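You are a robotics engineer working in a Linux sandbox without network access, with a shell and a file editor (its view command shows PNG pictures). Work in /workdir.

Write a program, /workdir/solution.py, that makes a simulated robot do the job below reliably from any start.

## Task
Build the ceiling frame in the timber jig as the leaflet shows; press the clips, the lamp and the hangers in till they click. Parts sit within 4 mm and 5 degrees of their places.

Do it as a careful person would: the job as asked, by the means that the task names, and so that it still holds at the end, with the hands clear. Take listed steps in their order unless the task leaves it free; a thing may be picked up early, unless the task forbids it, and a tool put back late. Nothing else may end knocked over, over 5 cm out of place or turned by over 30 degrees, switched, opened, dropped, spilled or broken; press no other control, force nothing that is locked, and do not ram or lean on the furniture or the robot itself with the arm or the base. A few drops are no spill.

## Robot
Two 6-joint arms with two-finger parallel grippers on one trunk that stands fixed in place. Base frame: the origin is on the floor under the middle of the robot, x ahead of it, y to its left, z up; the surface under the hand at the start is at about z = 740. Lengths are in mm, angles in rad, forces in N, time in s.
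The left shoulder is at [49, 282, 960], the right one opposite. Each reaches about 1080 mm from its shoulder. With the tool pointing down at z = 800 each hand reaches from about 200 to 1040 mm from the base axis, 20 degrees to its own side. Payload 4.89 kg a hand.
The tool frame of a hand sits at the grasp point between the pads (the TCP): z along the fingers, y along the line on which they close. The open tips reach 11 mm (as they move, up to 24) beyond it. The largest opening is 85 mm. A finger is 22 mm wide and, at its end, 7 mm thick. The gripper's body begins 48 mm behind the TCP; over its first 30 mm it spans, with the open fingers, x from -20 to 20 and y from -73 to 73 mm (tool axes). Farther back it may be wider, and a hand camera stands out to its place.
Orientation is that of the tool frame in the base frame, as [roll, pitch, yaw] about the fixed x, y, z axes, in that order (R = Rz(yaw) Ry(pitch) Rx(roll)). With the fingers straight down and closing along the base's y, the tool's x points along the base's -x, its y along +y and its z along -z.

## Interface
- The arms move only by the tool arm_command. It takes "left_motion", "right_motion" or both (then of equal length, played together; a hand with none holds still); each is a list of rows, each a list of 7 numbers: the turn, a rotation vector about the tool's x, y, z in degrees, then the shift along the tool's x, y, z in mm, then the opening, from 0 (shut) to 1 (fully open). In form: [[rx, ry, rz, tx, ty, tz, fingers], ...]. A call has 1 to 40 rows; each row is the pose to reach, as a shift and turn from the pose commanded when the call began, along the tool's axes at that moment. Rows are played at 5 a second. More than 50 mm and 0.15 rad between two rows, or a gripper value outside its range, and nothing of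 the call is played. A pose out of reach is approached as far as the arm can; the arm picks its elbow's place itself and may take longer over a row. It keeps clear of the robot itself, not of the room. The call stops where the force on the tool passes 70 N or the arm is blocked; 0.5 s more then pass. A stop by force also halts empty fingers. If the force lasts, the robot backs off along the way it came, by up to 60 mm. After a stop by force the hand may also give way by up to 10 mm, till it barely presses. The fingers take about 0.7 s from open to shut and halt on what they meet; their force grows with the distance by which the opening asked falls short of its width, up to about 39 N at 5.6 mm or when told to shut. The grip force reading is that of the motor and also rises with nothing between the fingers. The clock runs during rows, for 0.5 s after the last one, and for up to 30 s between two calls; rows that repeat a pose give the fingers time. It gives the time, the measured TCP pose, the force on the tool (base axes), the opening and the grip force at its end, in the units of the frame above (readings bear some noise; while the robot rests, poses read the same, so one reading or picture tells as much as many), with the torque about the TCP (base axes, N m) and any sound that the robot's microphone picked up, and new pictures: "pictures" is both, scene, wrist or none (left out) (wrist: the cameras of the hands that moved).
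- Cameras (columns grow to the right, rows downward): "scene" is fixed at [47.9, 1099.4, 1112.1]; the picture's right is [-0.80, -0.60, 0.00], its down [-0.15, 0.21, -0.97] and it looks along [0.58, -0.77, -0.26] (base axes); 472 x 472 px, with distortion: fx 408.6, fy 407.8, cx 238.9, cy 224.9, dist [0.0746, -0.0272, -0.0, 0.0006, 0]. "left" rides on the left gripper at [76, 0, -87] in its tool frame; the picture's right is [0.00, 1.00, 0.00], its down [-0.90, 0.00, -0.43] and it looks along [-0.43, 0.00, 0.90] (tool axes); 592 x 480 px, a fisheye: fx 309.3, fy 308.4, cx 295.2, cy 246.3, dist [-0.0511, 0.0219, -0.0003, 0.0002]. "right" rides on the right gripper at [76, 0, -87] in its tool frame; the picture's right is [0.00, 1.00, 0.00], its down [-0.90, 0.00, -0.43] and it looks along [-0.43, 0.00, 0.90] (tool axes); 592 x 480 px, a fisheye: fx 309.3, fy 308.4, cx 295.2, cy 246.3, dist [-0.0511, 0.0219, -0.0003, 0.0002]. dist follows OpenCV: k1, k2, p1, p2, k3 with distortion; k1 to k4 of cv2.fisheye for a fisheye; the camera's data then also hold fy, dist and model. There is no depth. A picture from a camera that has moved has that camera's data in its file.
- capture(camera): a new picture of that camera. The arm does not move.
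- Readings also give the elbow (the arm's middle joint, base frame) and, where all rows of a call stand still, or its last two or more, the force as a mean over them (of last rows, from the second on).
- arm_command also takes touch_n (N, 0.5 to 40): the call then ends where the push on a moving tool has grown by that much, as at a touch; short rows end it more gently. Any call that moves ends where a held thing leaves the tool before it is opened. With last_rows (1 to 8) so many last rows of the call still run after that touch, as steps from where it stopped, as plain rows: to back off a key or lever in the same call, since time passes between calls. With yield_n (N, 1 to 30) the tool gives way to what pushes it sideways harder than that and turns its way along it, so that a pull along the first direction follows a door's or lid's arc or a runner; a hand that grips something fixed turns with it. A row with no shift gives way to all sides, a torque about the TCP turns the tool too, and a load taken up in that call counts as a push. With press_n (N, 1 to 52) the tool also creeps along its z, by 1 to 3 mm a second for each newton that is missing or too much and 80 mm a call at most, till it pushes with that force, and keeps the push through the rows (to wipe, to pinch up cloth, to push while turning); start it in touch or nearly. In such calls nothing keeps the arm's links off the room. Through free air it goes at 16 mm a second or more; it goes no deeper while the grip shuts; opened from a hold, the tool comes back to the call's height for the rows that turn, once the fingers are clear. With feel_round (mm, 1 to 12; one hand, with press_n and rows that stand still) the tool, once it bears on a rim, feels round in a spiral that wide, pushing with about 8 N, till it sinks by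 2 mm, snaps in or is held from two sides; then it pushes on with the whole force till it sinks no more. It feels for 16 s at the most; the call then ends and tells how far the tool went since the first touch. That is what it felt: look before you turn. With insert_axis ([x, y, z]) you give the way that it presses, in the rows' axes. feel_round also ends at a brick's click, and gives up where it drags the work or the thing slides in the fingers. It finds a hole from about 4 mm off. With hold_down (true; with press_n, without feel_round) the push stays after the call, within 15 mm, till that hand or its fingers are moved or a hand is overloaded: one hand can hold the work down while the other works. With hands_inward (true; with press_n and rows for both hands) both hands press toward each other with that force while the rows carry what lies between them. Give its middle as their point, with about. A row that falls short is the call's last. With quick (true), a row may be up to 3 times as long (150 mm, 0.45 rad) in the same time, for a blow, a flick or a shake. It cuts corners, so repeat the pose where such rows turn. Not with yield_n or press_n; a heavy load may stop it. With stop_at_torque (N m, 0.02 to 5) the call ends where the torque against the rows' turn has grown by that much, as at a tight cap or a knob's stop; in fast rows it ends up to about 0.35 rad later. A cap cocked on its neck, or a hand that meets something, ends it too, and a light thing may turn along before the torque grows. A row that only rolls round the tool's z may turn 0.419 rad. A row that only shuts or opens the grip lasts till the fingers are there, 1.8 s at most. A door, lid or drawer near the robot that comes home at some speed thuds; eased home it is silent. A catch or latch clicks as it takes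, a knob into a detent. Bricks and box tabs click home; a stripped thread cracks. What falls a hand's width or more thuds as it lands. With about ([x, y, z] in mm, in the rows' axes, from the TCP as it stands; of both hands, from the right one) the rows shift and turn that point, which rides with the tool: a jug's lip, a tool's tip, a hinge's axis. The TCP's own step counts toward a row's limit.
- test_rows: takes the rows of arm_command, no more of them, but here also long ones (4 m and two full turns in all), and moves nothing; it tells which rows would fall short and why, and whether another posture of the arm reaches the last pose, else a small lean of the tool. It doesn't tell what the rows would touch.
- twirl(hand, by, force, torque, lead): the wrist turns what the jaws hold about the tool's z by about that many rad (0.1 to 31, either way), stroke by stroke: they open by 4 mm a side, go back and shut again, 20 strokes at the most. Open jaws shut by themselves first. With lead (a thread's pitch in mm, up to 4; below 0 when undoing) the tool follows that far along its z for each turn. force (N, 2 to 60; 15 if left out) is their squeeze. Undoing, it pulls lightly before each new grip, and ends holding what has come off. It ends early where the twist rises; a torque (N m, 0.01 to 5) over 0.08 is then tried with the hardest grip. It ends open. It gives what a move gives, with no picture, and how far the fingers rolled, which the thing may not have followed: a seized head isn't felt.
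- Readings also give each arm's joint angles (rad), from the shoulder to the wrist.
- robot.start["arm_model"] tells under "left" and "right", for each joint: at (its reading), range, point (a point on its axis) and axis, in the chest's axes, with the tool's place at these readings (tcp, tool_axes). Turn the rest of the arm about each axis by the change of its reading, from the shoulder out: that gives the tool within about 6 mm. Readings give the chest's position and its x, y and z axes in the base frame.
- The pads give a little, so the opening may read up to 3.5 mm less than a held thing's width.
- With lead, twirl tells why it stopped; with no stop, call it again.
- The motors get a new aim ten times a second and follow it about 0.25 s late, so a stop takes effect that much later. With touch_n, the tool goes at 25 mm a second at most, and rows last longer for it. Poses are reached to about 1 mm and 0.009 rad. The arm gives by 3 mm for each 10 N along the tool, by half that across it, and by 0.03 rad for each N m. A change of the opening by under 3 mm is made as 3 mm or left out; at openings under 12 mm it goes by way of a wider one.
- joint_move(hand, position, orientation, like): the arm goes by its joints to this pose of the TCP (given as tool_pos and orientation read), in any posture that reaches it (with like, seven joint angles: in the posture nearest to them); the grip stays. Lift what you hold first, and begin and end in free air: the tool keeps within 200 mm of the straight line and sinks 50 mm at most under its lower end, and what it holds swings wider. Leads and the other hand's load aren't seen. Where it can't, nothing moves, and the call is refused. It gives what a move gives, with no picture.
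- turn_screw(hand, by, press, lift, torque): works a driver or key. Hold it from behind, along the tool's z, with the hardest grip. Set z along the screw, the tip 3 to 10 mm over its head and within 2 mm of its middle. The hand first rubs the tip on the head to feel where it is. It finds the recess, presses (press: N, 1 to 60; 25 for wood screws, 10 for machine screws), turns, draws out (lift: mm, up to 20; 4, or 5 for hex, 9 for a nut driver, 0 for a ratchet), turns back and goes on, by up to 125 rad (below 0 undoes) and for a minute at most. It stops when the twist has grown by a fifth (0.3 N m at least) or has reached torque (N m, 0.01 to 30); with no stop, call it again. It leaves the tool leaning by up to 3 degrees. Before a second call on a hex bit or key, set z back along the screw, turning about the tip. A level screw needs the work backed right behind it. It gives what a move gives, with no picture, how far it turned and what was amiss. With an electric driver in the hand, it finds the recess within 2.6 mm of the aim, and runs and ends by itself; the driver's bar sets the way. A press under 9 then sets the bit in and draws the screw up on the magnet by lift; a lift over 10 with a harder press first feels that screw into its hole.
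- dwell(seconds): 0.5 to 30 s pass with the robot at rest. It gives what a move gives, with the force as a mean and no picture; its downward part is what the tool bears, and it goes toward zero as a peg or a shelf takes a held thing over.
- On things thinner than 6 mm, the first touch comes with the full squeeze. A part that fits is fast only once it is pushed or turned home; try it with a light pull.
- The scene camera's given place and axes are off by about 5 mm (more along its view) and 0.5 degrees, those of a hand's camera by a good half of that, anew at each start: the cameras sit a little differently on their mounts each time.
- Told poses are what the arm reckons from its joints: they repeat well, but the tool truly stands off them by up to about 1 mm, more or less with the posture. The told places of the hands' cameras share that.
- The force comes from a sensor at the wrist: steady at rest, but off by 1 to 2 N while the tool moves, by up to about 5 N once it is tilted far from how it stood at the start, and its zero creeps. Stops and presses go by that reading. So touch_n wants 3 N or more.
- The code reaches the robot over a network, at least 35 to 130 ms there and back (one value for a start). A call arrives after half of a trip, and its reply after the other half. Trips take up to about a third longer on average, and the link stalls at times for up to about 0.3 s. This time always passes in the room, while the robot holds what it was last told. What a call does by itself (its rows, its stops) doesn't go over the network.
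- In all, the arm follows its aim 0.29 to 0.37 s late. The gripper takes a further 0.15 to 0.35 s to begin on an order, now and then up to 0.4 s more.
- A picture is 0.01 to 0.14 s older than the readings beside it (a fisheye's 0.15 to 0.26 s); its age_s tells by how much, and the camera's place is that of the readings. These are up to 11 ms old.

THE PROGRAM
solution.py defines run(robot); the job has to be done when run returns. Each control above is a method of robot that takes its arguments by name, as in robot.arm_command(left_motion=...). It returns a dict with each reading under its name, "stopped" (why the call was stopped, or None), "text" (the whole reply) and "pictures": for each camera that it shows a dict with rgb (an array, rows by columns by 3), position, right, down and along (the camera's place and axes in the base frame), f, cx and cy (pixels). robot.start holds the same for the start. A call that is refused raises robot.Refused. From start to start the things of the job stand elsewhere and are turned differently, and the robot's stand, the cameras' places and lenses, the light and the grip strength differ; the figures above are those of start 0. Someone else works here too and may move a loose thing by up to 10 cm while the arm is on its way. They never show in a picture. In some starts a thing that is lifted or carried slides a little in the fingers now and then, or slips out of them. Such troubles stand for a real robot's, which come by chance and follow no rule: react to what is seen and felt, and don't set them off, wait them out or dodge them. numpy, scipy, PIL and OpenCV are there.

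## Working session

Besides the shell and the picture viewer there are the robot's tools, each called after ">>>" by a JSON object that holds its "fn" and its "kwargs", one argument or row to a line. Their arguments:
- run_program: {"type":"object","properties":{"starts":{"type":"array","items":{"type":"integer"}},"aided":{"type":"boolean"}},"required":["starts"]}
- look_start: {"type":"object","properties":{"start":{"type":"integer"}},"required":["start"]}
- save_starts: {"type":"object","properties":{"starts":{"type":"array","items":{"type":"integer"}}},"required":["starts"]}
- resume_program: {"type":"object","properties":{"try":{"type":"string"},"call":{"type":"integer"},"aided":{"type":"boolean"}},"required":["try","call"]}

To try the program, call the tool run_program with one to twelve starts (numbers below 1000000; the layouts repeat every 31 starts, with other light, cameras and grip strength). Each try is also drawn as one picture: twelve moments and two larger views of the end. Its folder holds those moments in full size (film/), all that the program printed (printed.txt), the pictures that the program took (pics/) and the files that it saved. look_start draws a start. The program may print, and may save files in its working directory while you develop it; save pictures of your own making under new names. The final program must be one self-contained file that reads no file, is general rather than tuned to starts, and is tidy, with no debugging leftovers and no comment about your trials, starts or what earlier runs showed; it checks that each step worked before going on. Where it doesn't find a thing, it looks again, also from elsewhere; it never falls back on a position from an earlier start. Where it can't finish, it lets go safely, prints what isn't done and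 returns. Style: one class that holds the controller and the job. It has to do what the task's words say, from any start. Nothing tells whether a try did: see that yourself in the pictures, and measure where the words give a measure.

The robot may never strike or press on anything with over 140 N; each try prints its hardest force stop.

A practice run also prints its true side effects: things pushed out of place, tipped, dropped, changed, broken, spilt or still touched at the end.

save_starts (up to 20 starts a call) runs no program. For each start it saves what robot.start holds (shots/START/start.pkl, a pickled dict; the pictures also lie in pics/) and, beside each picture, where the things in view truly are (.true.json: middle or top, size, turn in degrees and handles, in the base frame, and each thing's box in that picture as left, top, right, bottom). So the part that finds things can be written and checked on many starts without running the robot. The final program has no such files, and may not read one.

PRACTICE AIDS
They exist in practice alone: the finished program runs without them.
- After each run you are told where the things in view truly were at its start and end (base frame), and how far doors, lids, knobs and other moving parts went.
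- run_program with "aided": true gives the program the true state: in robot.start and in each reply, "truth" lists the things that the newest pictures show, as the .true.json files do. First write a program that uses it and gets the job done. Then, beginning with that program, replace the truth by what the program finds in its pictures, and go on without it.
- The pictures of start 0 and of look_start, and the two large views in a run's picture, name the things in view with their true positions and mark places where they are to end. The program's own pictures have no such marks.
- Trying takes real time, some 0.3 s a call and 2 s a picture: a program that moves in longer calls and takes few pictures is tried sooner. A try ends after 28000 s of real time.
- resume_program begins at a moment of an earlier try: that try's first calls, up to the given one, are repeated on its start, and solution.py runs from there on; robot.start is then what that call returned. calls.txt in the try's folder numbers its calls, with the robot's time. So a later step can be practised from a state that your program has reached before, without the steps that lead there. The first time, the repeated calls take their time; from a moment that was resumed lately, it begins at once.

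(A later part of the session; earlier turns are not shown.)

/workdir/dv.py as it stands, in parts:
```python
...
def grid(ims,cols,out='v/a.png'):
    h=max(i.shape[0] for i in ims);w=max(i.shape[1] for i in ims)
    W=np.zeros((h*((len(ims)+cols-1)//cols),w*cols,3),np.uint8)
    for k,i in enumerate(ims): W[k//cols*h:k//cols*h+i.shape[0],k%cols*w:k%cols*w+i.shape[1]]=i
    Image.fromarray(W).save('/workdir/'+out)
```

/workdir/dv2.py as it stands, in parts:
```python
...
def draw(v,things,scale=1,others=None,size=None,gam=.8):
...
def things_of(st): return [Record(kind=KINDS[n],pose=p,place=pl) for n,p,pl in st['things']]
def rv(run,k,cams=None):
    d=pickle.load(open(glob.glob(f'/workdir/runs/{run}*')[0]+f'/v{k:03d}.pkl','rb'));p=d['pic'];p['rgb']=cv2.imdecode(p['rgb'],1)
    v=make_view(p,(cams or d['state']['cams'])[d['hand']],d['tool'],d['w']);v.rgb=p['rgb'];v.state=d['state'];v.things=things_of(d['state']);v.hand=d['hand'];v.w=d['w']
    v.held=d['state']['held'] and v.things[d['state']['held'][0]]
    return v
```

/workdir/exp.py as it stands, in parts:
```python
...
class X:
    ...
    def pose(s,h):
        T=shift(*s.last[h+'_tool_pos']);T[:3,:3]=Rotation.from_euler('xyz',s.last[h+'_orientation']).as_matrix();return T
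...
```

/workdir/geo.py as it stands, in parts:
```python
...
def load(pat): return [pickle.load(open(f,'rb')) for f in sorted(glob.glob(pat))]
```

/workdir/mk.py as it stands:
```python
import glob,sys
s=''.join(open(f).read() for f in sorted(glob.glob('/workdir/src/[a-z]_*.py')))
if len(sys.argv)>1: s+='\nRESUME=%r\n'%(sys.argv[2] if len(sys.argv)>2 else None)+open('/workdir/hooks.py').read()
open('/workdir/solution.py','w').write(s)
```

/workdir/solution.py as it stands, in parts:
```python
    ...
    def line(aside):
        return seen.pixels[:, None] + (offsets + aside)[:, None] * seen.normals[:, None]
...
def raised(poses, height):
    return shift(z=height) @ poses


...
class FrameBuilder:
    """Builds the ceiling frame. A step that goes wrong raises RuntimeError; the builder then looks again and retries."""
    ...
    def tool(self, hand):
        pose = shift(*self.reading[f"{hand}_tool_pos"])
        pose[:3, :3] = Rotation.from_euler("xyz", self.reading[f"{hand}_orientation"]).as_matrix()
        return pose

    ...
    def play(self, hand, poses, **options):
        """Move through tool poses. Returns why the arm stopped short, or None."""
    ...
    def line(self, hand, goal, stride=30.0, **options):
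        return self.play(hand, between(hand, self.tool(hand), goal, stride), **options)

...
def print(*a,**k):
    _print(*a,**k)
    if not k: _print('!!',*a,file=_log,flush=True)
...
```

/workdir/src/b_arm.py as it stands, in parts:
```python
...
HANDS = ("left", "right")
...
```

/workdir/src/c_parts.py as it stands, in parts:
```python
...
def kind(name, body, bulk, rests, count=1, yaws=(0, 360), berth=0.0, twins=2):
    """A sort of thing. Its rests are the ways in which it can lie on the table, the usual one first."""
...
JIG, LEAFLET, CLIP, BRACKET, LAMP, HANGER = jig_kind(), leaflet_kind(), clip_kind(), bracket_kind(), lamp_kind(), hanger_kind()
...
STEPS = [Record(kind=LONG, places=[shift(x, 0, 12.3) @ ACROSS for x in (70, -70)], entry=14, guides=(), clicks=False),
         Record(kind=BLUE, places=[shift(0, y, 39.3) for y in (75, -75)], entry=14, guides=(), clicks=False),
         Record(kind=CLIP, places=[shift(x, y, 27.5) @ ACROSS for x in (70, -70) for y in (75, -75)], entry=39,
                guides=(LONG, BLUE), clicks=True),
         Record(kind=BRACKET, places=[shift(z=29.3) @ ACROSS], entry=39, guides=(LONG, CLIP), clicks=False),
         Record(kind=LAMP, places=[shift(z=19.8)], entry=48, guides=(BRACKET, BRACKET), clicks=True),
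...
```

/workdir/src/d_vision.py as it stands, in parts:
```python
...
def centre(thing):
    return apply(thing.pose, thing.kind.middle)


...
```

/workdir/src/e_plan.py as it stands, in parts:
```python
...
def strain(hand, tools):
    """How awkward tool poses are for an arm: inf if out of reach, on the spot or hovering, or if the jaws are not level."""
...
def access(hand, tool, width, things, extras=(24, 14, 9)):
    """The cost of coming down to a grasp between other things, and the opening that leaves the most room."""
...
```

```bash
cd /workdir && sed -n '/== ceiling hanger/,$p' runs/008_start12/log.txt; cat runs/009_start12/calls.txt | tail -24 | cut -c1-250; cat runs/009_start12/printed.txt | tail; cat dv.py | head -40
```

```text
== ceiling hanger [ 0. 75.] RELAY right cost 7.3 from [ 917.7 -199.   756. ] to [ 590. -240.  756.] tilt 0,0
  #170 t365 r 32  [ 914.9 -224.6  824.8] F [ 0.   0.3 -0.1] w 56.7  
  #171 pic 38
     fit ceilin [ 0.1  1.6 -0.   0.   0.   0.1] e0.90 c0.72 sh1.00
  #172 t366 r 1  [ 917.1 -222.7  815.6] F [0.5 0.1 0.3] w 56.7  
  #173 t369 r 5 {'touch_n': 6} [ 916.8 -222.6  770.4] F [0.3 0.5 0.3] w 56.7  
  #174 t371 r 1  [ 916.8 -222.6  770.6] F [-0.2  0.3  0.2] w 31.9  
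  #175 t372 r 2  [ 917.  -222.2  815. ] F [ 0.5  0.3 -1.2] w 31.9  
  #176 t376 r 14  [ 625.4 -240.   810.9] F [ 0.3  0.1 -1.3] w 31.9  
  #177 pic 39
     fit ceilin [-1.8 -0.9  0.5 -0.5  0.   0.3] e0.95 c0.60 sh0.52
  #178 t378 r 1  [ 623.2 -238.9  786.6] F [ 0.4  0.1 -1.2] w 31.9  
  #179 t379 r 4 {'touch_n': 4} [ 623.7 -239.1  770.8] F [ 0.6  0.2 -0.4] w 31.9 stopped in row 4 (right hand): the force on the tool changed {'stopped in row 4 (right hand)': "the force on the tool changed by as much as was asked; the commanded pose now lies on the row's line, as far along as the tool got"}
  #180 t381 r 1  [ 623.7 -239.1  770.8] F [0.3 0.4 0. ] w 41.9  
  #181 t382 r 2  [ 623.  -239.3  825.9] F [-0.1  0.5 -0.1] w 41.9  
== ceiling hanger [ 0. 75.] direct right cost 5.1 from [ 650. -240.  756.] to [735.6 123.2 792.3] tilt 45,45
  #182 t385 r 9  [ 635.4 -239.5  825.7] F [0.7 1.3 1.1] w 56.1  
  #183 pic 40
     fit ceilin [ 0.6  0.2 -0.   0.  -0.   0.4] e0.93 c0.85 sh0.87
  #184 t386 r 1  [ 635.9 -240.5  814.9] F [0.8 1.3 1.1] w 56.1  
  #185 t388 r 5 {'touch_n': 6} [ 635.8 -240.3  770.3] F [1.1 1.3 1.1] w 56.1  
  #186 t390 r 1  [ 636.1 -239.7  771. ] F [0.6 0.7 3.6] w 31.9  
  #187 t391 r 2  [ 636.  -239.4  815. ] F [ 1.1  1.5 -0.4] w 31.9  
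  #188 t394 r 31  [ 641.9 -135.5  889.3] F [0.5 0.9 1.1] w 0.0 stopped in row 10 (right hand): the held thing left the tool {'heard': 'thud', 'stopped in row 10 (right hand)': 'the held thing left the tool; the commanded pose is now the measured one'}
!! ceiling hanger: stopped in row 10 (right hand): the held thing left the tool; the commanded pose is now the measured one
  #189 t396 r 1  [ 641.9 -135.1  889.6] F [0.6 0.8 1.1] w 9.9  
  #190 t397 r 2  [ 641.5 -135.2  944. ] F [0.1 0.8 0.8] w 9.9  
  #191 t399 r 9  [ 661.9 -134.6 1072.8] F [ 0.   0.  -0.2] w 84.9  
  #192 pic 41
  #193 t403 r 12  [ 661.4 -134.9 1071.8] F [ 0.  -0.1  0. ] w 84.9  
  #194 pic 42
== ceiling hanger [ 0. 75.] RELAY left cost 8.5 from [1020.4  385.5  756. ] to [620.  278.1 756. ] tilt 15,15
  #195 t409 r 15  [ 399.7 -619.2 1029.8] F [0.6 0.4 0. ] w 84.9  
  #196 t414 l 22  [995.4 369.8 824.4] F [-1.2  0.  -0.1] w 46.5  
  #197 pic 43
     fit ceilin [ 6.9  0.6 -0.  -0.  -0.   8.3] e0.90 c0.63 sh1.00
  #198 t416 l 2  [1006.2  367.4  814.8] F [-1.4  0.  -0.1] w 41.5  
  #199 t419 l 5 {'touch_n': 6} [1005.6  367.4  770.2] F [-1.2  0.   0.7] w 41.5  
  #200 t420 l 1  [1005.5  367.4  770.4] F [-1.8 -0.7  1. ] w 31.9  
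  #201 t422 l 2  [1005.6  367.1  815. ] F [-0.7  0.  -2. ] w 31.9  
  #202 t426 l 15  [636.  305.4 809.3] F [-0.8 -0.1 -1.5] w 31.9  
  #203 pic 44
     fit ceilin [-1.3 -0.2  1.2 -0.2  0.5  0.5] e0.74 c0.70 sh0.52
  #204 t427 l 1  [634.1 303.2 786.4] F [-0.8 -0.6 -1.1] w 31.9  
  #205 t429 l 4 {'touch_n': 4} [635.8 303.9 770.2] F [-0.8 -0.6  0.3] w 31.9 stopped in row 4 (left hand): the force on the tool changed  {'stopped in row 4 (left hand)': "the force on the tool changed by as much as was asked; the commanded pose now lies on the row's line, as far along as the tool got"}
  #206 t430 l 1  [635.8 303.9 770.2] F [-0.9 -0.3 -0.4] w 41.9  
  #207 t431 l 2  [634.9 304.2 825.4] F [-1.   0.3 -0.3] w 41.9  
== ceiling hanger [ 0. 75.] direct left cost 5.2 from [650. 330. 756.] to [735.6 123.2 792.3] tilt 45,45
  #208 t436 l 20  [643.  317.4 825.7] F [0.9 0.4 0.7] w 56.1  
  #209 pic 45
     fit ceilin [ 1.  -0.7 -0.   0.  -0.   0.1] e0.87 c0.69 sh0.87
  #210 t438 l 1  [643.4 316.3 814.8] F [0.6 0.9 0.7] w 56.1  
  #211 t440 l 5 {'touch_n': 6} [643.6 316.8 770.4] F [0.6 0.7 1.3] w 56.1  
  #212 t442 l 1  [643.6 316.8 770.5] F [0.7 0.7 1.5] w 31.9  
  #213 t443 l 2  [643.5 316.6 814.9] F [ 0.8  0.8 -1.3] w 31.9  
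  #214 t450 l 29  [720.7 123.4 867.9] F [-1.8  0.9 -0.1] w 31.9  
  #215 pic 46
     fit ceilin [ 0.6  0.7  2.3  0.3 -2.1 -0.1] e0.87 c0.15 sh0.55
     fit jig [-1.5  1.7 -0.  -0.   0.   0. ] e0.82 c0.62 sh0.12
     fit blue-e [ 1.7  0.4 -0.  -0.  -0.   0.1] e0.55 c0.47 sh0.36
  #216 t451 l 2  [719.1 125.1 862. ] F [-0.9  0.9 -0.5] w 31.9  
  #217 t454 l 9 {'touch_n': 6} [719.7 123.6 838.5] F [-1.3  0.8  1.5] w 31.9 stopped in row 9 (left hand): the force on the tool changed  {'stopped in row 9 (left hand)': "the force on the tool changed by as much as was asked; the commanded pose now lies on the row's line, as far along as the tool got"}
   * touch [ 0.7 -0.9 -1.5]
  #218 t457 l 9 {'touch_n': 35} [719.3 123.6 837.8] F [ 1.   0.9 24.1] w 31.9  
   * press [ 0.3 -0.9 -2.2]
  #219 t459 l 1  [719.2 123.7 837.8] F [-1.6  1.1  0.7] w 41.9  
  #220 t460 l 2  [719.2 124.9 881. ] F [-1.6  0.9 -0.7] w 41.9  
  #221 t461 l 2  [719.2 124.9 881.3] F [-1.7  0.5  0. ] w 41.9  
  #222 pic 47
     fit ceilin [-1.   0.3  1.3 -0.9  2.   0.1] e0.49 c0.53 sh0.97
   * seated [-3.1 -0.7  1.3 -0.9  2.   0.1] 0.51
== ceiling hanger [  0. -75.] None
!! not done: ceiling hanger
216 451.3 s arm_command
217 454.1 s arm_command
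218 456.7 s arm_command
219 459.3 s arm_command
220 461.5 s arm_command
221 463.7 s arm_command
222 466.2 s arm_command
223 468.4 s arm_command
224 470.5 s arm_command
225 472.0 s arm_command
226 474.4 s arm_command
227 476.7 s arm_command
228 478.9 s arm_command
229 480.3 s arm_command
230 482.7 s arm_command
231 485.1 s arm_command
232 487.1 s arm_command
233 488.5 s arm_command
234 491.0 s arm_command
235 493.4 s arm_command
236 495.6 s arm_command
237 497.0 s arm_command
238 499.4 s arm_command
239 501.8 s arm_command
0.7 touch [720.5 124.7 836.1] None
press [720.3 123.9 833.8] [-2.9, 1.8, 13.8] None
1.4 touch [720.6 123.9 836.8] None
press [720.7 123.8 833.8] [-1.7, 0.2, 15.5] None
2.1 touch [722.2 124.8 836.4] None
press [721.  124.2 833.9] [0.3, 2.2, 13.4] None
2.8 touch [722.1 125.  837. ] None
press [721.9 123.8 833.7] [-2.1, 1.7, 13.7] None
3.5 touch [722.9 124.  837.7] None
press [722.3 123.7 833.9] [-3.3, 1.6, 15.5] None
# dev helpers
import sys,pickle,glob
sys.path.insert(0,'/workdir/src')
from old_geom import *
from PIL import Image
from scipy.optimize import least_squares
np.set_printoptions(precision=2,suppress=True,linewidth=220)
def mkview(p):
    cam=np.eye(4);U,_,V=np.linalg.svd(np.array([p['right'],p['down'],p['along']]).T);cam[:3,:3]=U@V;cam[:3,3]=p['position']
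    return Record(rgb=p['rgb'],told=cam,pose=cam,dist=np.array(p['dist']),focal=np.array([p['f'],p['fy']]),centre=np.array([p['cx'],p['cy']]),
      tone=cv2.GaussianBlur(np.sqrt(p['rgb'].astype(np.float32))*16,(0,0),0.7))
def loadv(pat): return [mkview(pickle.load(open(f,'rb'))['pic']) for f in sorted(glob.glob(pat))]
def overlay(v,items,scale=3,crop=None,rot=2,gam=.8,size=None):
    im=cv2.resize((255*(v.rgb/255.)**gam).astype(np.uint8),None,fx=scale,fy=scale,interpolation=cv2.INTER_CUBIC);allp=[]
    for body,pose in items:
        T=inverse(v.pose)@pose;i=outline(body,inverse(T)[:3,3]);uv=(project(v,apply(T,body.points[i]))+.5)*scale-.5;allp.append(uv)
        for u in uv:
            if np.abs(u).max()<5000: cv2.circle(im,tuple(np.round(u*16).astype(int).tolist()),20,(255,0,0),-1,cv2.LINE_AA,4)
    if size:
        a=allp[0];c=((a.min(0)+a.max(0))/2).astype(int);im=np.pad(im,((size,size),(size,size),(0,0)));c=np.clip(c,0,np.array(v.rgb.shape[1::-1])*scale).astype(int)+size;im=im[c[1]-size//2:c[1]+size//2,c[0]-size//2:c[0]+size//2]
    return np.rot90(im,rot).copy()
def grid(ims,cols,out='v/a.png'):
    h=max(i.shape[0] for i in ims);w=max(i.shape[1] for i in ims)
    W=np.zeros((h*((len(ims)+cols-1)//cols),w*cols,3),np.uint8)
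    for k,i in enumerate(ims): W[k//cols*h:k//cols*h+i.shape[0],k%cols*w:k%cols*w+i.shape[1]]=i
    Image.fromarray(W).save('/workdir/'+out)
```

View /workdir/runs/004_start0/pics/013_left.png

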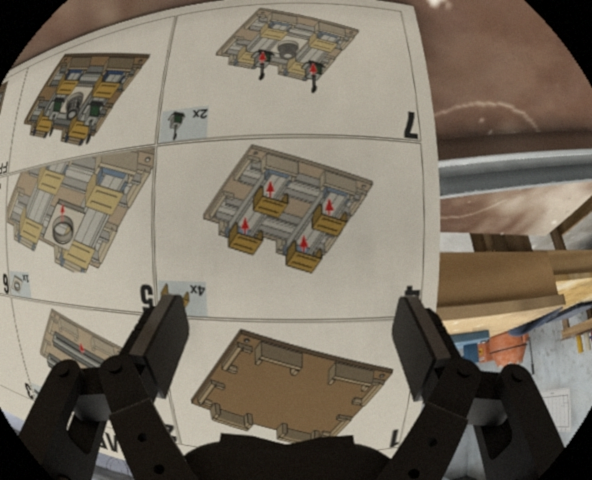

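```bash
cd /workdir && export OMP_NUM_THREADS=1 OPENBLAS_NUM_THREADS=1 && cat > t15.py <<'E'
from dv2 import *
ims=[]
for f in sorted(glob.glob('runs/004_start0/snap*.pkl')):
    d=pickle.load(open(f,'rb'));ims.append(cv2.resize(np.rot90(d['pic']['rgb'],2).copy(),None,fx=.6,fy=.6,interpolation=cv2.INTER_AREA))
grid(ims,4)
E
python t15.py
```

```text
(no output)
```

View /workdir/v/a.png

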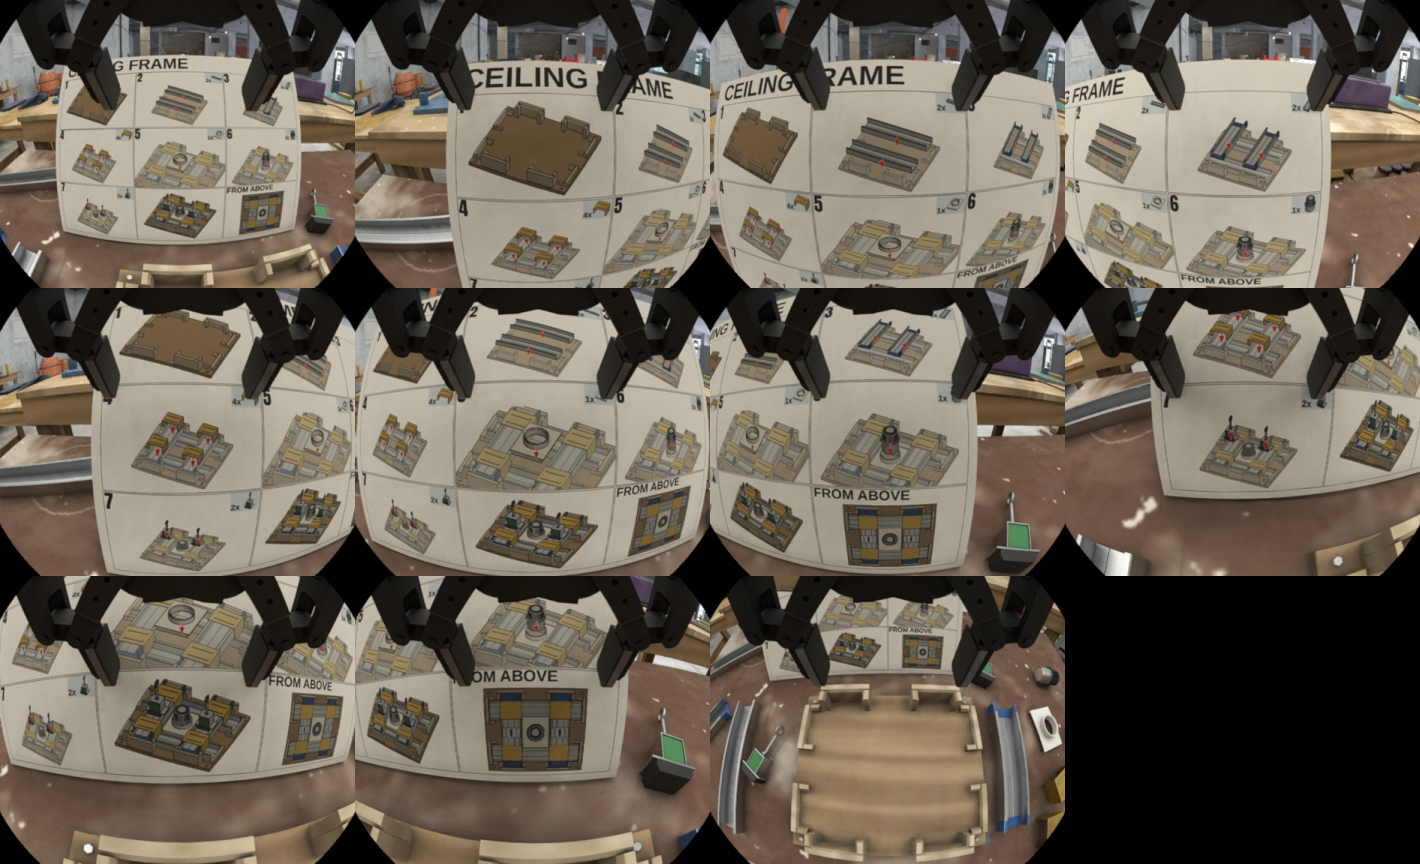

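```bash
cd /workdir && export OMP_NUM_THREADS=1 OPENBLAS_NUM_THREADS=1 && cat > t15.py <<'E'
from dv2 import *
ims=[]
for k,(x,y) in ((7,(305,265)),(8,(300,245)),(9,(300,280))):
    d=pickle.load(open(f'runs/004_start0/snap{k:03d}.pkl','rb'));im=np.rot90(d['pic']['rgb'],2)[y-105:y+105,x-115:x+115].copy()
    ims.append(cv2.resize((255*(im/255.)**.7).astype(np.uint8),None,fx=3,fy=3,interpolation=cv2.INTER_LANCZOS4))
v=rv('008',47);ims.append(draw(v,[],1.2,gam=.7))
grid(ims,2)
E
python t15.py
```

```text
(no output)
```

View /workdir/v/a.png

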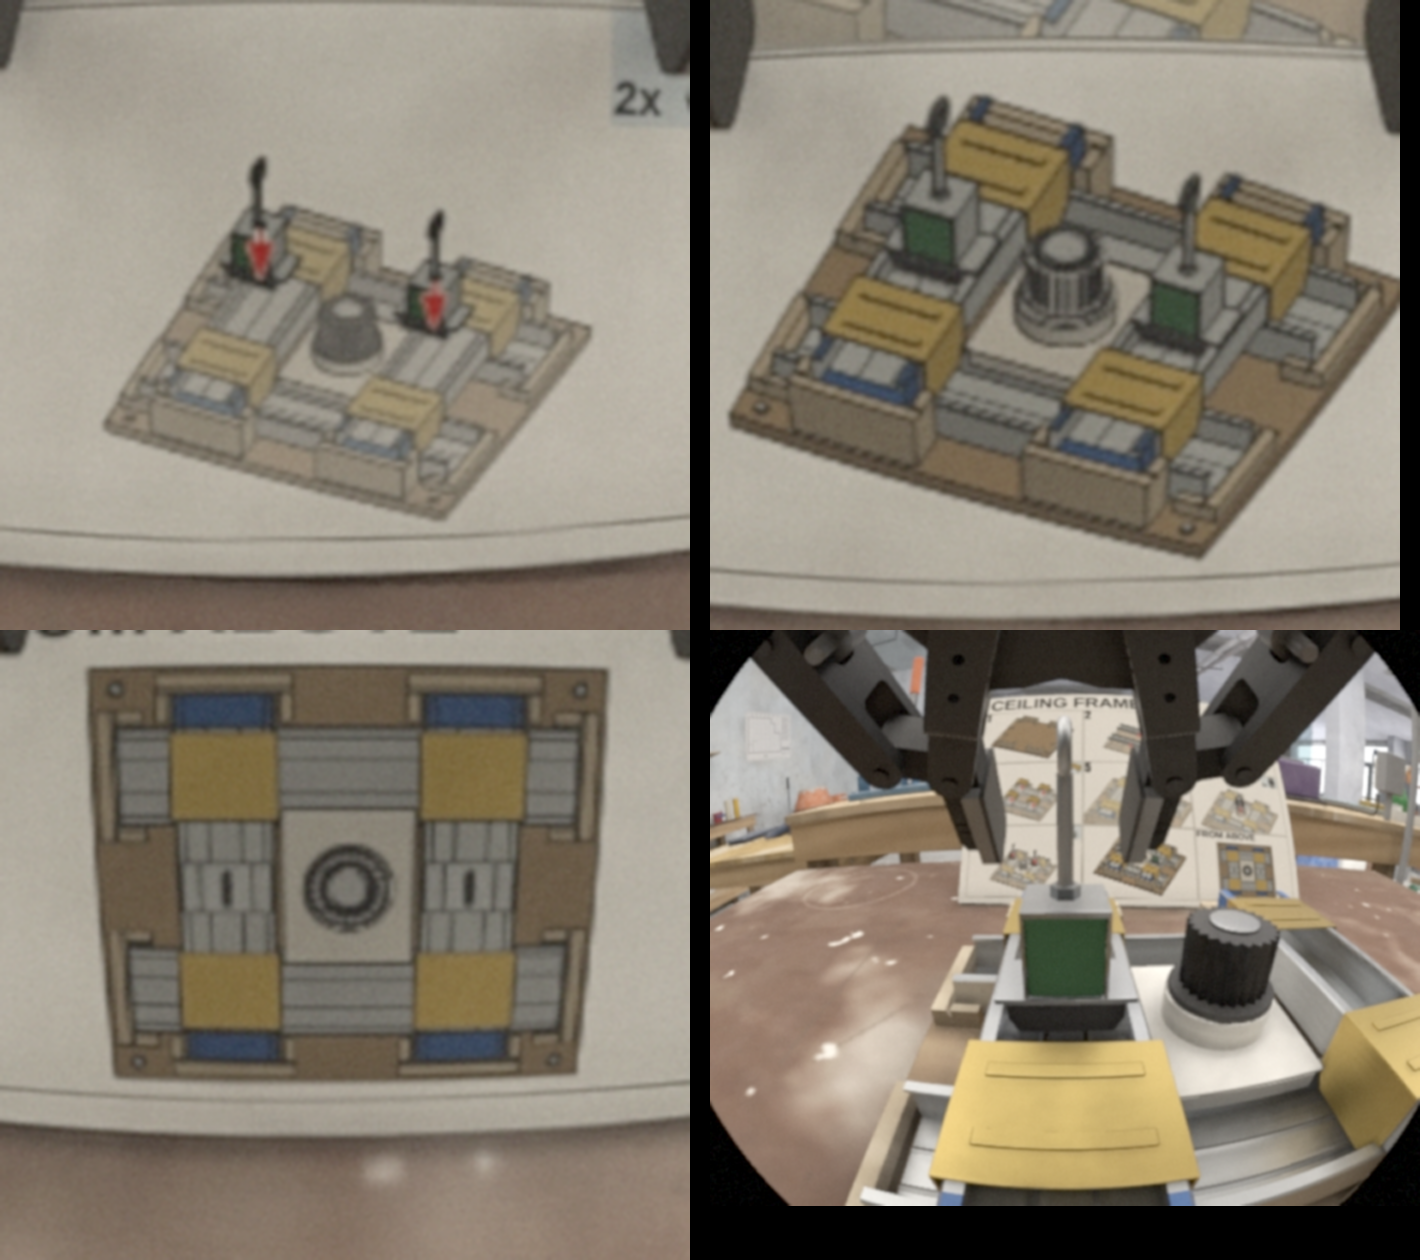

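```bash
cd /workdir && grep -A3 -B1 -E "touch_n': 6.*stopped in" runs/008_start12/log.txt | cut -c1-150 | sed -n 21,62p; grep -E "seated|==" runs/008_start12/log.txt | cut -c1-150
```

```text
   * touch [ 0.2  0.1 -0.1]
  #75 t156 r 1  [735.8 -24.9 803.1] F [0.5 0.3 0.5] w 70.4  
  #76 t157 r 2  [735.3 -25.  857.5] F [0.5 0.2 0.1] w 70.4  
--
  #88 t183 l 2  [807.3 124.8 845.9] F [-1.4 -0.4 -0.9] w 66.3  
  #89 t187 l 17 {'touch_n': 6} [807.3 124.9 804.8] F [-1.2 -0.1  0.8] w 66.3 stopped in row 17 (left hand): the force on the tool changed {'stopped in
   * touch [-0.3  0.3  3.4]
  #90 t190 l 12 {'touch_n': 35} [808.  124.8 799.3] F [-7.6  1.9 23.4] w 66.3  {'heard': 'snap'}
   * press [ 0.4  0.2 -2.1]
--
  #104 t219 r 2  [807.8 -25.6 846.9] F [ 0.3  0.3 -0.1] w 66.3  
  #105 t223 r 17 {'touch_n': 6} [807.7 -25.1 808.7] F [ 0.3  0.2 -0.5] w 66.3 stopped in row 15 (right hand): the force on the tool change {'stopped i
   * touch [ 0.  -0.2  7.1]
  #106 t226 r 15 {'touch_n': 35} [807.6 -24.9 800.7] F [-7.9 -4.  22.5] w 66.3  {'heard': 'snap'}
   * press [-0.1 -0.  -0.9]
--
  #119 t251 r 2  [667.5 124.1 847.9] F [ 0.3  0.1 -0.2] w 66.3  
  #120 t255 r 17 {'touch_n': 6} [667.1 124.4 809.9] F [ 0.2  0.4 -0.3] w 66.3 stopped in row 16 (right hand): the force on the tool change {'stopped i
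   * touch [0.2 0.1 6.9]
  #121 t258 r 14 {'touch_n': 35} [667.1 124.5 801.6] F [-5.4 -5.1 23.6] w 66.3  {'heard': 'snap'}
   * press [ 0.2  0.2 -1.4]
--
  #134 t280 r 2  [667.9 -24.4 846.5] F [ 0.2 -0.1 -0.4] w 66.3  
  #135 t284 r 17 {'touch_n': 6} [667.2 -24.9 804.7] F [ 0.  -0.2  1.3] w 66.3 stopped in row 17 (right hand): the force on the tool change {'stopped i
   * touch [-0.3  0.   3.2]
  #136 t288 r 12 {'touch_n': 35} [668.2 -25.3 798.4] F [-5.3 -3.9 23.4] w 66.3  {'heard': 'snap'}
   * press [ 0.7 -0.4 -3.1]
--
  #149 t311 r 2  [736.   49.4 848.9] F [0.6 0.1 0.3] w 53.9  
  #150 t315 r 17 {'touch_n': 6} [736.   49.6 804.2] F [0.4 0.  1.2] w 53.9 stopped in row 17 (right hand): the force on the tool change {'stopped in r
   * touch [0.3 0.1 0.2]
  #151 t317 r 1  [735.8  49.6 803.9] F [0.3 0.2 0.1] w 64.5  
  #152 t318 r 2  [735.7  49.6 859. ] F [ 0.2  0.3 -0.2] w 64.5  
--
  #163 t343 r 2  [728.   49.5 878.9] F [-1.  -1.5 -3.5] w 44.0  
  #164 t345 r 20 {'touch_n': 6} [727.7  50.3 856.8] F [-0.8 -1.9 -3.2] w 44.0 stopped in row 10 (right hand): the force on the tool change {'stopped i
   * touch [-0.5  0.2 32.3]
  #165 t352 r 31 {'touch_n': 35} [727.3  50.3 824.6] F [-9.8 -5.7 21.3] w 44.0  {'heard': 'snap'}
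   * press [-0.9  0.2  0.1]
--
  #216 t451 l 2  [719.1 125.1 862. ] F [-0.9  0.9 -0.5] w 31.9  
  #217 t454 l 9 {'touch_n': 6} [719.7 123.6 838.5] F [-1.3  0.8  1.5] w 31.9 stopped in row 9 (left hand): the force on the tool changed  {'stopped in
== long channel [70.  0.] direct left cost 2.3 from [683.4 285.  753.5] to [805.6  48.9 752.3] tilt 0,0
   * seated [-1.2 -0.3 -1.   0.4 -0.3 -0. ] 0.98
== long channel [-70.   0.] direct left cost 2.2 from [828.8 393.2 753.5] to [666.2  50.4 752.3] tilt 0,0
   * seated [-0.8  0.4 -0.9 -0.1 -0.2  0.1] 0.99
== blue-ended channel [ 0. 75.] direct left cost 2.0 from [780.1 556.5 753.5] to [735.6 125.6 779.3] tilt 0,0
   * seated [-0.1  0.4 -0.6 -0.5  0.8  0. ] 0.92
== blue-ended channel [  0. -75.] direct right cost 2.0 from [ 697.6 -182.   753.5] to [736.  -24.4 779.3] tilt 0,0
   * seated [ 0.4 -0.1 -1.2 -0.2  0.5 -0. ] 0.94
== cross clip [70. 75.] direct left cost 2.5 from [ 607.1 -265.9  759.8] to [806.  124.  767.5] tilt 0,0
   * seated [ 0.8 -1.9  2.2 -1.8 -0.6 -0.1] 0.81
== cross clip [ 70. -75.] direct right cost 2.5 from [ 732.2 -492.   759.8] to [805.8 -24.9 767.5] tilt 0,0
   * seated [-0.6  2.1  1.1  1.2  0.8  0.4] 0.84
== cross clip [-70.  75.] direct right cost 2.3 from [ 693.9 -324.7  759.8] to [665.5 124.3 767.5] tilt 0,0
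   * seated [-0.7 -0.9  1.3 -0.3 -0.  -0.5] 0.85
== cross clip [-70. -75.] direct right cost 2.4 from [ 618.1 -453.2  759.8] to [665.6 -26.2 767.5] tilt 0,0
   * seated [ 0.3  1.   1.2  0.7 -0.2 -0.2] 0.87
== lamp bracket [0. 0.] direct right cost 2.4 from [ 817.6 -325.6  753. ] to [735.7  48.9 769.3] tilt 0,0
   * seated [-0.1 -1.1  0.9 -0.  -0.3 -0. ] 0.58
== spot lamp [0. 0.] direct right cost 5.0 from [ 947.2 -362.5  766.2] to [735.4  49.3 759.8] tilt 38,45
   * seated [-2.3  1.5  1.9 -0.2  1.4 -0.4] 0.76
== ceiling hanger [ 0. 75.] RELAY right cost 7.3 from [ 917.7 -199.   756. ] to [ 590. -240.  756.] tilt 0,0
== ceiling hanger [ 0. 75.] direct right cost 5.1 from [ 650. -240.  756.] to [735.6 123.2 792.3] tilt 45,45
== ceiling hanger [ 0. 75.] RELAY left cost 8.5 from [1020.4  385.5  756. ] to [620.  278.1 756. ] tilt 15,15
== ceiling hanger [ 0. 75.] direct left cost 5.2 from [650. 330. 756.] to [735.6 123.2 792.3] tilt 45,45
   * seated [-3.1 -0.7  1.3 -0.9  2.   0.1] 0.51
== ceiling hanger [  0. -75.] None
```

```bash
cd /workdir && cat > exp1.py <<'E'

def run(robot):
    b=FrameBuilder.__new__(FrameBuilder);b.robot=robot;b.reading=robot.start;b.jaws={'left':0,'right':85};b.held=None;h='left'
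    T=b.tool(h).copy();T[:3,3]=722.3,124.,838.5
    def say(n): print(n,b.tool(h)[:3,3].round(1),b.reading[h+'_ft_force'],b.reading[h+'_torque'],b.reading.get('heard'),(b.reading['stopped'] or '')[:30])
    b.play(h,[raised(T,20)]*3);say('hover')
    for z in (12,8,6,4,2,0,-2,-4,-6,-8,-10,-12,-14,-16):
        pass
    b.line(h,raised(T,-4),1.5,touch_n=4);say('touch')
    for f in (4,6,8,10,12,14,16,18):
        b.line(h,raised(T,-f),1.5);say(f)
        if b.reading.get('heard'): break
    print(b.reading['text'])
    b.line(h,raised(T,0),1.5);say('ease')
    b.line(h,raised(T,6),1.5,touch_n=8);say('pull')
E
python mk.py && cat exp1.py >> solution.py
```

```text
(no output)
```

>>> {"fn": "resume_program", "kwargs": {
  "try": "008_start12",
  "call": 214
}}

```text
start 12: the program ran to its end; ended at 461 s after 6 calls; force stops 0; side effects: cf hanger0 is still touched; picture: runs/010_start12/film.png
truly, at the start (base frame, mm): long channel middle [683.0, 285.0, 753.0], turned 1.0 degrees; blue-ended channel middle [779.0, 556.0, 753.0], turned 9.0 degrees; long channel middle [828.0, 393.0, 753.0], turned -11.0 degrees; blue-ended channel middle [697.0, -181.0, 753.0], turned -3.0 degrees; lamp bracket middle [817.0, -324.0, 753.0], turned -103.0 degrees; cross clip middle [607.0, -265.0, 760.0], turned -90.0 degrees; cross clip middle [618.0, -452.0, 760.0], turned 88.0 degrees; ceiling hanger middle [1019.0, 387.0, 756.0], turned -11.0 degrees; cross clip middle [694.0, -323.0, 760.0], turned -35.0 degrees; cross clip middle [732.0, -491.0, 760.0], turned 178.0 degrees; ceiling hanger middle [917.0, -197.0, 756.0], turned -100.0 degrees; spot lamp middle [949.0, -359.0, 767.0], turned -53.0 degrees
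truly, at the end (base frame, mm): long channel middle [806.0, 50.0, 765.0], turned 90.0 degrees; blue-ended channel middle [736.0, 124.0, 792.0], turned 0.0 degrees; long channel middle [666.0, 50.0, 765.0], turned -90.0 degrees; blue-ended channel middle [735.0, -25.0, 792.0], turned 0.0 degrees; lamp bracket middle [737.0, 50.0, 783.0], turned -90.0 degrees; cross clip middle [806.0, 125.0, 788.0], turned -90.0 degrees; cross clip middle [666.0, -25.0, 788.0], turned 90.0 degrees; ceiling hanger middle [736.0, 124.0, 852.0], turned 180.0 degrees; cross clip middle [666.0, 125.0, 788.0], turned -91.0 degrees; cross clip middle [806.0, -25.0, 788.0], turned -90.0 degrees; ceiling hanger middle [680.0, -165.0, 756.0], turned -179.0 degrees; spot lamp middle [737.0, 50.0, 795.0], turned 180.0 degrees; leaflet middle [1076.0, 33.0, 873.0], turned -94.0 degrees
hover [722.7 124.3 858.4] [-2.1, 0.5, -0.2] [-0.07, -0.09, -0.07] None 
touch [721.8 124.  840.7] [-1.1, 0.2, 1.5] [-0.02, -0.09, -0.06] None stopped in row 15 (left hand):
4 [722.  123.7 840.3] [-6.1, 3.2, 12.3] [0.01, -0.08, -0.07] None 
6 [721.8 124.1 839. ] [-7.4, 5.4, 25.4] [-0.02, -0.17, -0.19] snap 
time: 458.6
left_tool_pos: [721.8, 124.1, 839.0]
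left_orientation: [-3.142, 0.799, 3.14]
left_ft_force: [-7.4, 5.4, 25.4]
left_torque: [-0.02, -0.17, -0.19]
left_grip_width: 31.9
left_finger_force: 34.7
left_joint angles: [0.307, 0.735, 0.0, 1.874, 3.384, 1.787, 0.216]
left_elbow: [330.1, 327.1, 1274.9]
right_tool_pos: [398.9, -619.4, 1030.4]
right_orientation: [-3.14, 0.0, 3.142]
right_ft_force: [0.3, 0.1, -0.2]
right_torque: [-0.01, 0.02, -0.01]
right_grip_width: 84.9
right_finger_force: 0.0
right_joint angles: [-0.876, -0.26, 0.0, 2.086, 1.827, 1.573, -0.876]
right_elbow: [-4.0, -331.8, 1371.1]
left joints allow a turn about the tool's z of: [3.142, -2.793]
chest position: [-0.5, -0.2, 960.0]
chest axes: [[1.0, 0.0, 0.0008], [0.0, 1.0, 0.0], [-0.0008, 0.0, 1.0]]
heard: snap
ease [721.9 124.1 839. ] [-8.2, 4.7, 25.3] [0.07, -0.41, -0.13] None 
pull [722.2 124.1 839. ] [-9.9, 3.2, 16.0] [0.05, -0.43, -0.13] None
```

```bash
cd /workdir && export OMP_NUM_THREADS=1 OPENBLAS_NUM_THREADS=1 && cat t14.py t7.py | head -70; cat > t16.py <<'E'
from dv2 import *
st=pickle.load(open('runs/008_start12/state222.pkl','rb'));T=things_of(st);top=st['top']
p=[t for t in T if t.kind is HANGER and t.place is None][0];print(p.pose,centre(p));print([(t.kind.name[:5],centre(t).round()) for t in T])
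seat=T[0].pose@STEPS[-1].places[1]
others=[t for t in T if t is not p]
for h in HANDS:
  for k,g in enumerate(HANGER.grasps):
    if g.cost>0: continue
    a=strain(h,(p.pose@g.pose)[None])[0];b=strain(h,seat@HANGER.twins@g.pose)
    print(h,k,g.pose[:3,2],g.pose[:3,0],'pick %.1f'%a,access(h,p.pose@g.pose,g.width,others)[0] if np.isfinite(a) else '',b,[access(h,seat@w@g.pose,g.width,others,(14,9))[0] for w in HANGER.twins]) if np.isfinite(b).any() else 0
E
python t16.py
```

```text
from dv2 import *
KINDS={k.name:k for k in (JIG,LEAFLET,LONG,BLUE,CLIP,BRACKET,LAMP,HANGER)}
print({k.name:len(k.grasps) for k in KINDS.values()})
def tilt(T): return round(np.degrees(np.arccos(-T[2,2])))
for s in map(int,sys.argv[1:]):
    th=[Record(kind=KINDS[n],pose=p,place=None) for n,p in pickle.load(open(f'v/found{s}.pkl','rb'))];J=th[0].pose
    top=np.array([[-1,0,J[0,3]-216],[1,0,-J[0,3]-484],[0,1,-J[1,3]-650],[0,-1,J[1,3]-650]]);o=[];t0=time.time()
    for st in STEPS:
        for pl in st.places:
            seat=J@pl;P=[t for t in th if t.kind is st.kind and t.place is None]
            pls=[p for p in (transfer(t,t.pose,seat@st.kind.twins,th) for t in P) if p];tag=''
            if not pls: pls=[p for p in (relay(t,seat,th,top) for t in P) if p];tag='R'
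            if not pls: o.append(st.kind.name[:3]+':FAIL'+str(centre(P[0]).round()));P[0].pose=seat;P[0].place=pl;continue
            p=min(pls,key=lambda p:p.cost);o.append(f'{st.kind.name[:2]}:{tag}{p.hand[0]}{p.cost:.0f}/{tilt(p.part.pose@p.grasp.pose)},{tilt(p.end@p.grasp.pose)}');p.part.pose=seat;p.part.place=pl
    print(s,'%.0fs'%(time.time()-t0),*o)
from dv import *
import re,ast
def truths():
    out={}
    for l in open('/workdir/summ.txt'):
        if l.startswith('=='): s=int(l.split()[1]);out[s]=[]
        else:
            m=re.match(r'\s+(.*?) (\[.*?\]) (\[.*?\]) (\S+) (\S+)',l);out[s].append((m[1],np.array(ast.literal_eval(m[2])),float(m[4]),float(m[5])))
    return out
TR=truths()
SV=[0,2,5,8,12,16,17,19,23,24,26,27]
def survey(s):
    V=[]
    for d in pickle.load(open(f'/workdir/runs/007_start{s}/survey.pkl','rb')):
        v=mkview(d['pic']);v.hand=d['hand'];v.tool=d['tool'];V.append(v)
    return V
if __name__=='__main__':
  for s in SV[:6]:
    print('==',s)
    for v in survey(s)[2:8]:
        def col(P):
            c=apply(inverse(v.pose),P);uv=project(v,c);ok=(uv[:,1]<280)&(uv[:,1]>5)&(np.abs(uv[:,0]-296)<230)
            return np.median(sample(v.rgb,uv[ok][None])[0],axis=0) if ok.sum()>3 else np.full(3,np.nan)
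        g=np.array([(x,y,740) for x in range(520,1000,10) for y in range(-450,650,10)])
        o={}
        for n,c,yaw,t in TR[s]:
            T=shift(c[0],c[1],740)@turn('z',yaw)
            for k,P in {'cross clip':[('Y',box((-20,0,20),(-20,0,20),(40,)))],'lamp bracket':[('W',box((-35,35),(-40,0,40),(11,)))],'blue-ended channel':[('B',box((-110,110),(-10,0,10),(1,))),('S',box((-50,0,50),(-5,0,5),(1,)))],'long channel':[('S',box((-50,0,50),(-5,0,5),(1,)))]}.get(n,[]): o.setdefault(k,[]).append(apply(T,P))
        print(v.hand[0],'T',col(g),*[f'{k} {col(np.vstack(P))}' for k,P in sorted(o.items()) if not np.isnan(col(np.vstack(P))[0])])
LEAF={0:(873,173,-89),2:(1107,102,-93),5:(964,208,-88),12:(1076,33,-94),16:(1068,147,-86),17:(969,175,-97),23:(1098,82,-81),24:(1101,172,-78),26:(1053,221,-88),27:(1081,134,-101)}
[[  -1.     -0.     -0.01  680.82]
 [  -0.01    0.24    0.97 -224.17]
 [  -0.      0.97   -0.24  771.16]
 [   0.      0.      0.      1.  ]] [ 680.22 -165.98  756.65]
[('jig', array([734.,  50., 766.])), ('leafl', array([1081.,   80.,  872.])), ('blue-', array([736., -26., 793.])), ('blue-', array([736., 125., 793.])), ('long ', array([806.,  49., 766.])), ('long ', array([666.,  49., 766.])), ('cross', array([665., 125., 787.])), ('cross', array([807., 124., 787.])), ('cross', array([666., -26., 787.])), ('cross', array([807., -26., 787.])), ('lamp ', array([736.,  50., 782.])), ('ceili', array([733., 125., 854.])), ('ceili', array([ 680., -166.,  757.])), ('spot ', array([734.,  50., 796.]))]
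left 0 [-0.5   0.   -0.87] [-0.87  0.    0.5 ] pick inf  [ inf 0.97] [inf, np.float64(1.3077905491698596)]
left 1 [-0.71  0.   -0.71] [-0.71  0.    0.71] pick inf  [ inf 1.76] [inf, np.float64(1.4891809648606222)]
left 2 [-0.87  0.   -0.5 ] [-0.5   0.    0.87] pick inf  [ inf 3.12] [inf, np.float64(1.534050228152402)]
left 8 [ 0.97  0.   -0.26] [-0.26  0.   -0.97] pick inf  [3.67  inf] [inf, inf]
left 9 [ 0.87  0.   -0.5 ] [-0.5   0.   -0.87] pick inf  [2.38  inf] [inf, inf]
left 10 [ 0.71  0.   -0.71] [-0.71  0.   -0.71] pick inf  [1.38  inf] [np.float64(1.4891809648606222), inf]
left 11 [ 0.5   0.   -0.87] [-0.87  0.   -0.5 ] pick inf  [0.66  inf] [np.float64(1.3077905491698596), inf]
left 12 [ 0.5  -0.   -0.87] [ 0.87 -0.    0.5 ] pick inf  [0.97  inf] [np.float64(1.3077905491698596), inf]
left 13 [ 0.71 -0.   -0.71] [ 0.71 -0.    0.71] pick inf  [1.76  inf] [np.float64(1.4891809648606222), inf]
left 14 [ 0.87 -0.   -0.5 ] [ 0.5  -0.    0.87] pick inf  [3.12  inf] [np.float64(1.534050228152402), inf]
left 20 [-0.97  0.   -0.26] [ 0.26 -0.   -0.97] pick inf  [ inf 3.67] [inf, inf]
left 21 [-0.87  0.   -0.5 ] [ 0.5  -0.   -0.87] pick inf  [ inf 2.38] [inf, inf]
left 22 [-0.71  0.   -0.71] [ 0.71 -0.   -0.71] pick inf  [ inf 1.38] [inf, np.float64(1.4891809648606222)]
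left 23 [-0.5   0.   -0.87] [ 0.87 -0.   -0.5 ] pick inf  [ inf 0.66] [inf, np.float64(1.3077905491698596)]
right 0 [-0.5   0.   -0.87] [-0.87  0.    0.5 ] pick inf  [ inf 1.11] [inf, np.float64(1.3077905491698596)]
right 1 [-0.71  0.   -0.71] [-0.71  0.    0.71] pick inf  [ inf 1.94] [inf, np.float64(1.4891809648606222)]
right 8 [ 0.97  0.   -0.26] [-0.26  0.   -0.97] pick inf  [3.65  inf] [inf, inf]
right 9 [ 0.87  0.   -0.5 ] [-0.5   0.   -0.87] pick inf  [2.37  inf] [inf, inf]
right 10 [ 0.71  0.   -0.71] [-0.71  0.   -0.71] pick inf  [1.38  inf] [np.float64(1.4891809648606222), inf]
right 11 [ 0.5   0.   -0.87] [-0.87  0.   -0.5 ] pick inf  [0.66  inf] [np.float64(1.3077905491698596), inf]
right 12 [ 0.5  -0.   -0.87] [ 0.87 -0.    0.5 ] pick inf  [1.11  inf] [np.float64(1.3077905491698596), inf]
right 13 [ 0.71 -0.   -0.71] [ 0.71 -0.    0.71] pick inf  [1.94  inf] [np.float64(1.4891809648606222), inf]
right 20 [-0.97  0.   -0.26] [ 0.26 -0.   -0.97] pick inf  [ inf 3.65] [inf, inf]
right 21 [-0.87  0.   -0.5 ] [ 0.5  -0.   -0.87] pick inf  [ inf 2.37] [inf, inf]
right 22 [-0.71  0.   -0.71] [ 0.71 -0.   -0.71] pick inf  [ inf 1.38] [inf, np.float64(1.4891809648606222)]
right 23 [-0.5   0.   -0.87] [ 0.87 -0.   -0.5 ] pick inf  [ inf 0.66] [inf, np.float64(1.3077905491698596)]
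```

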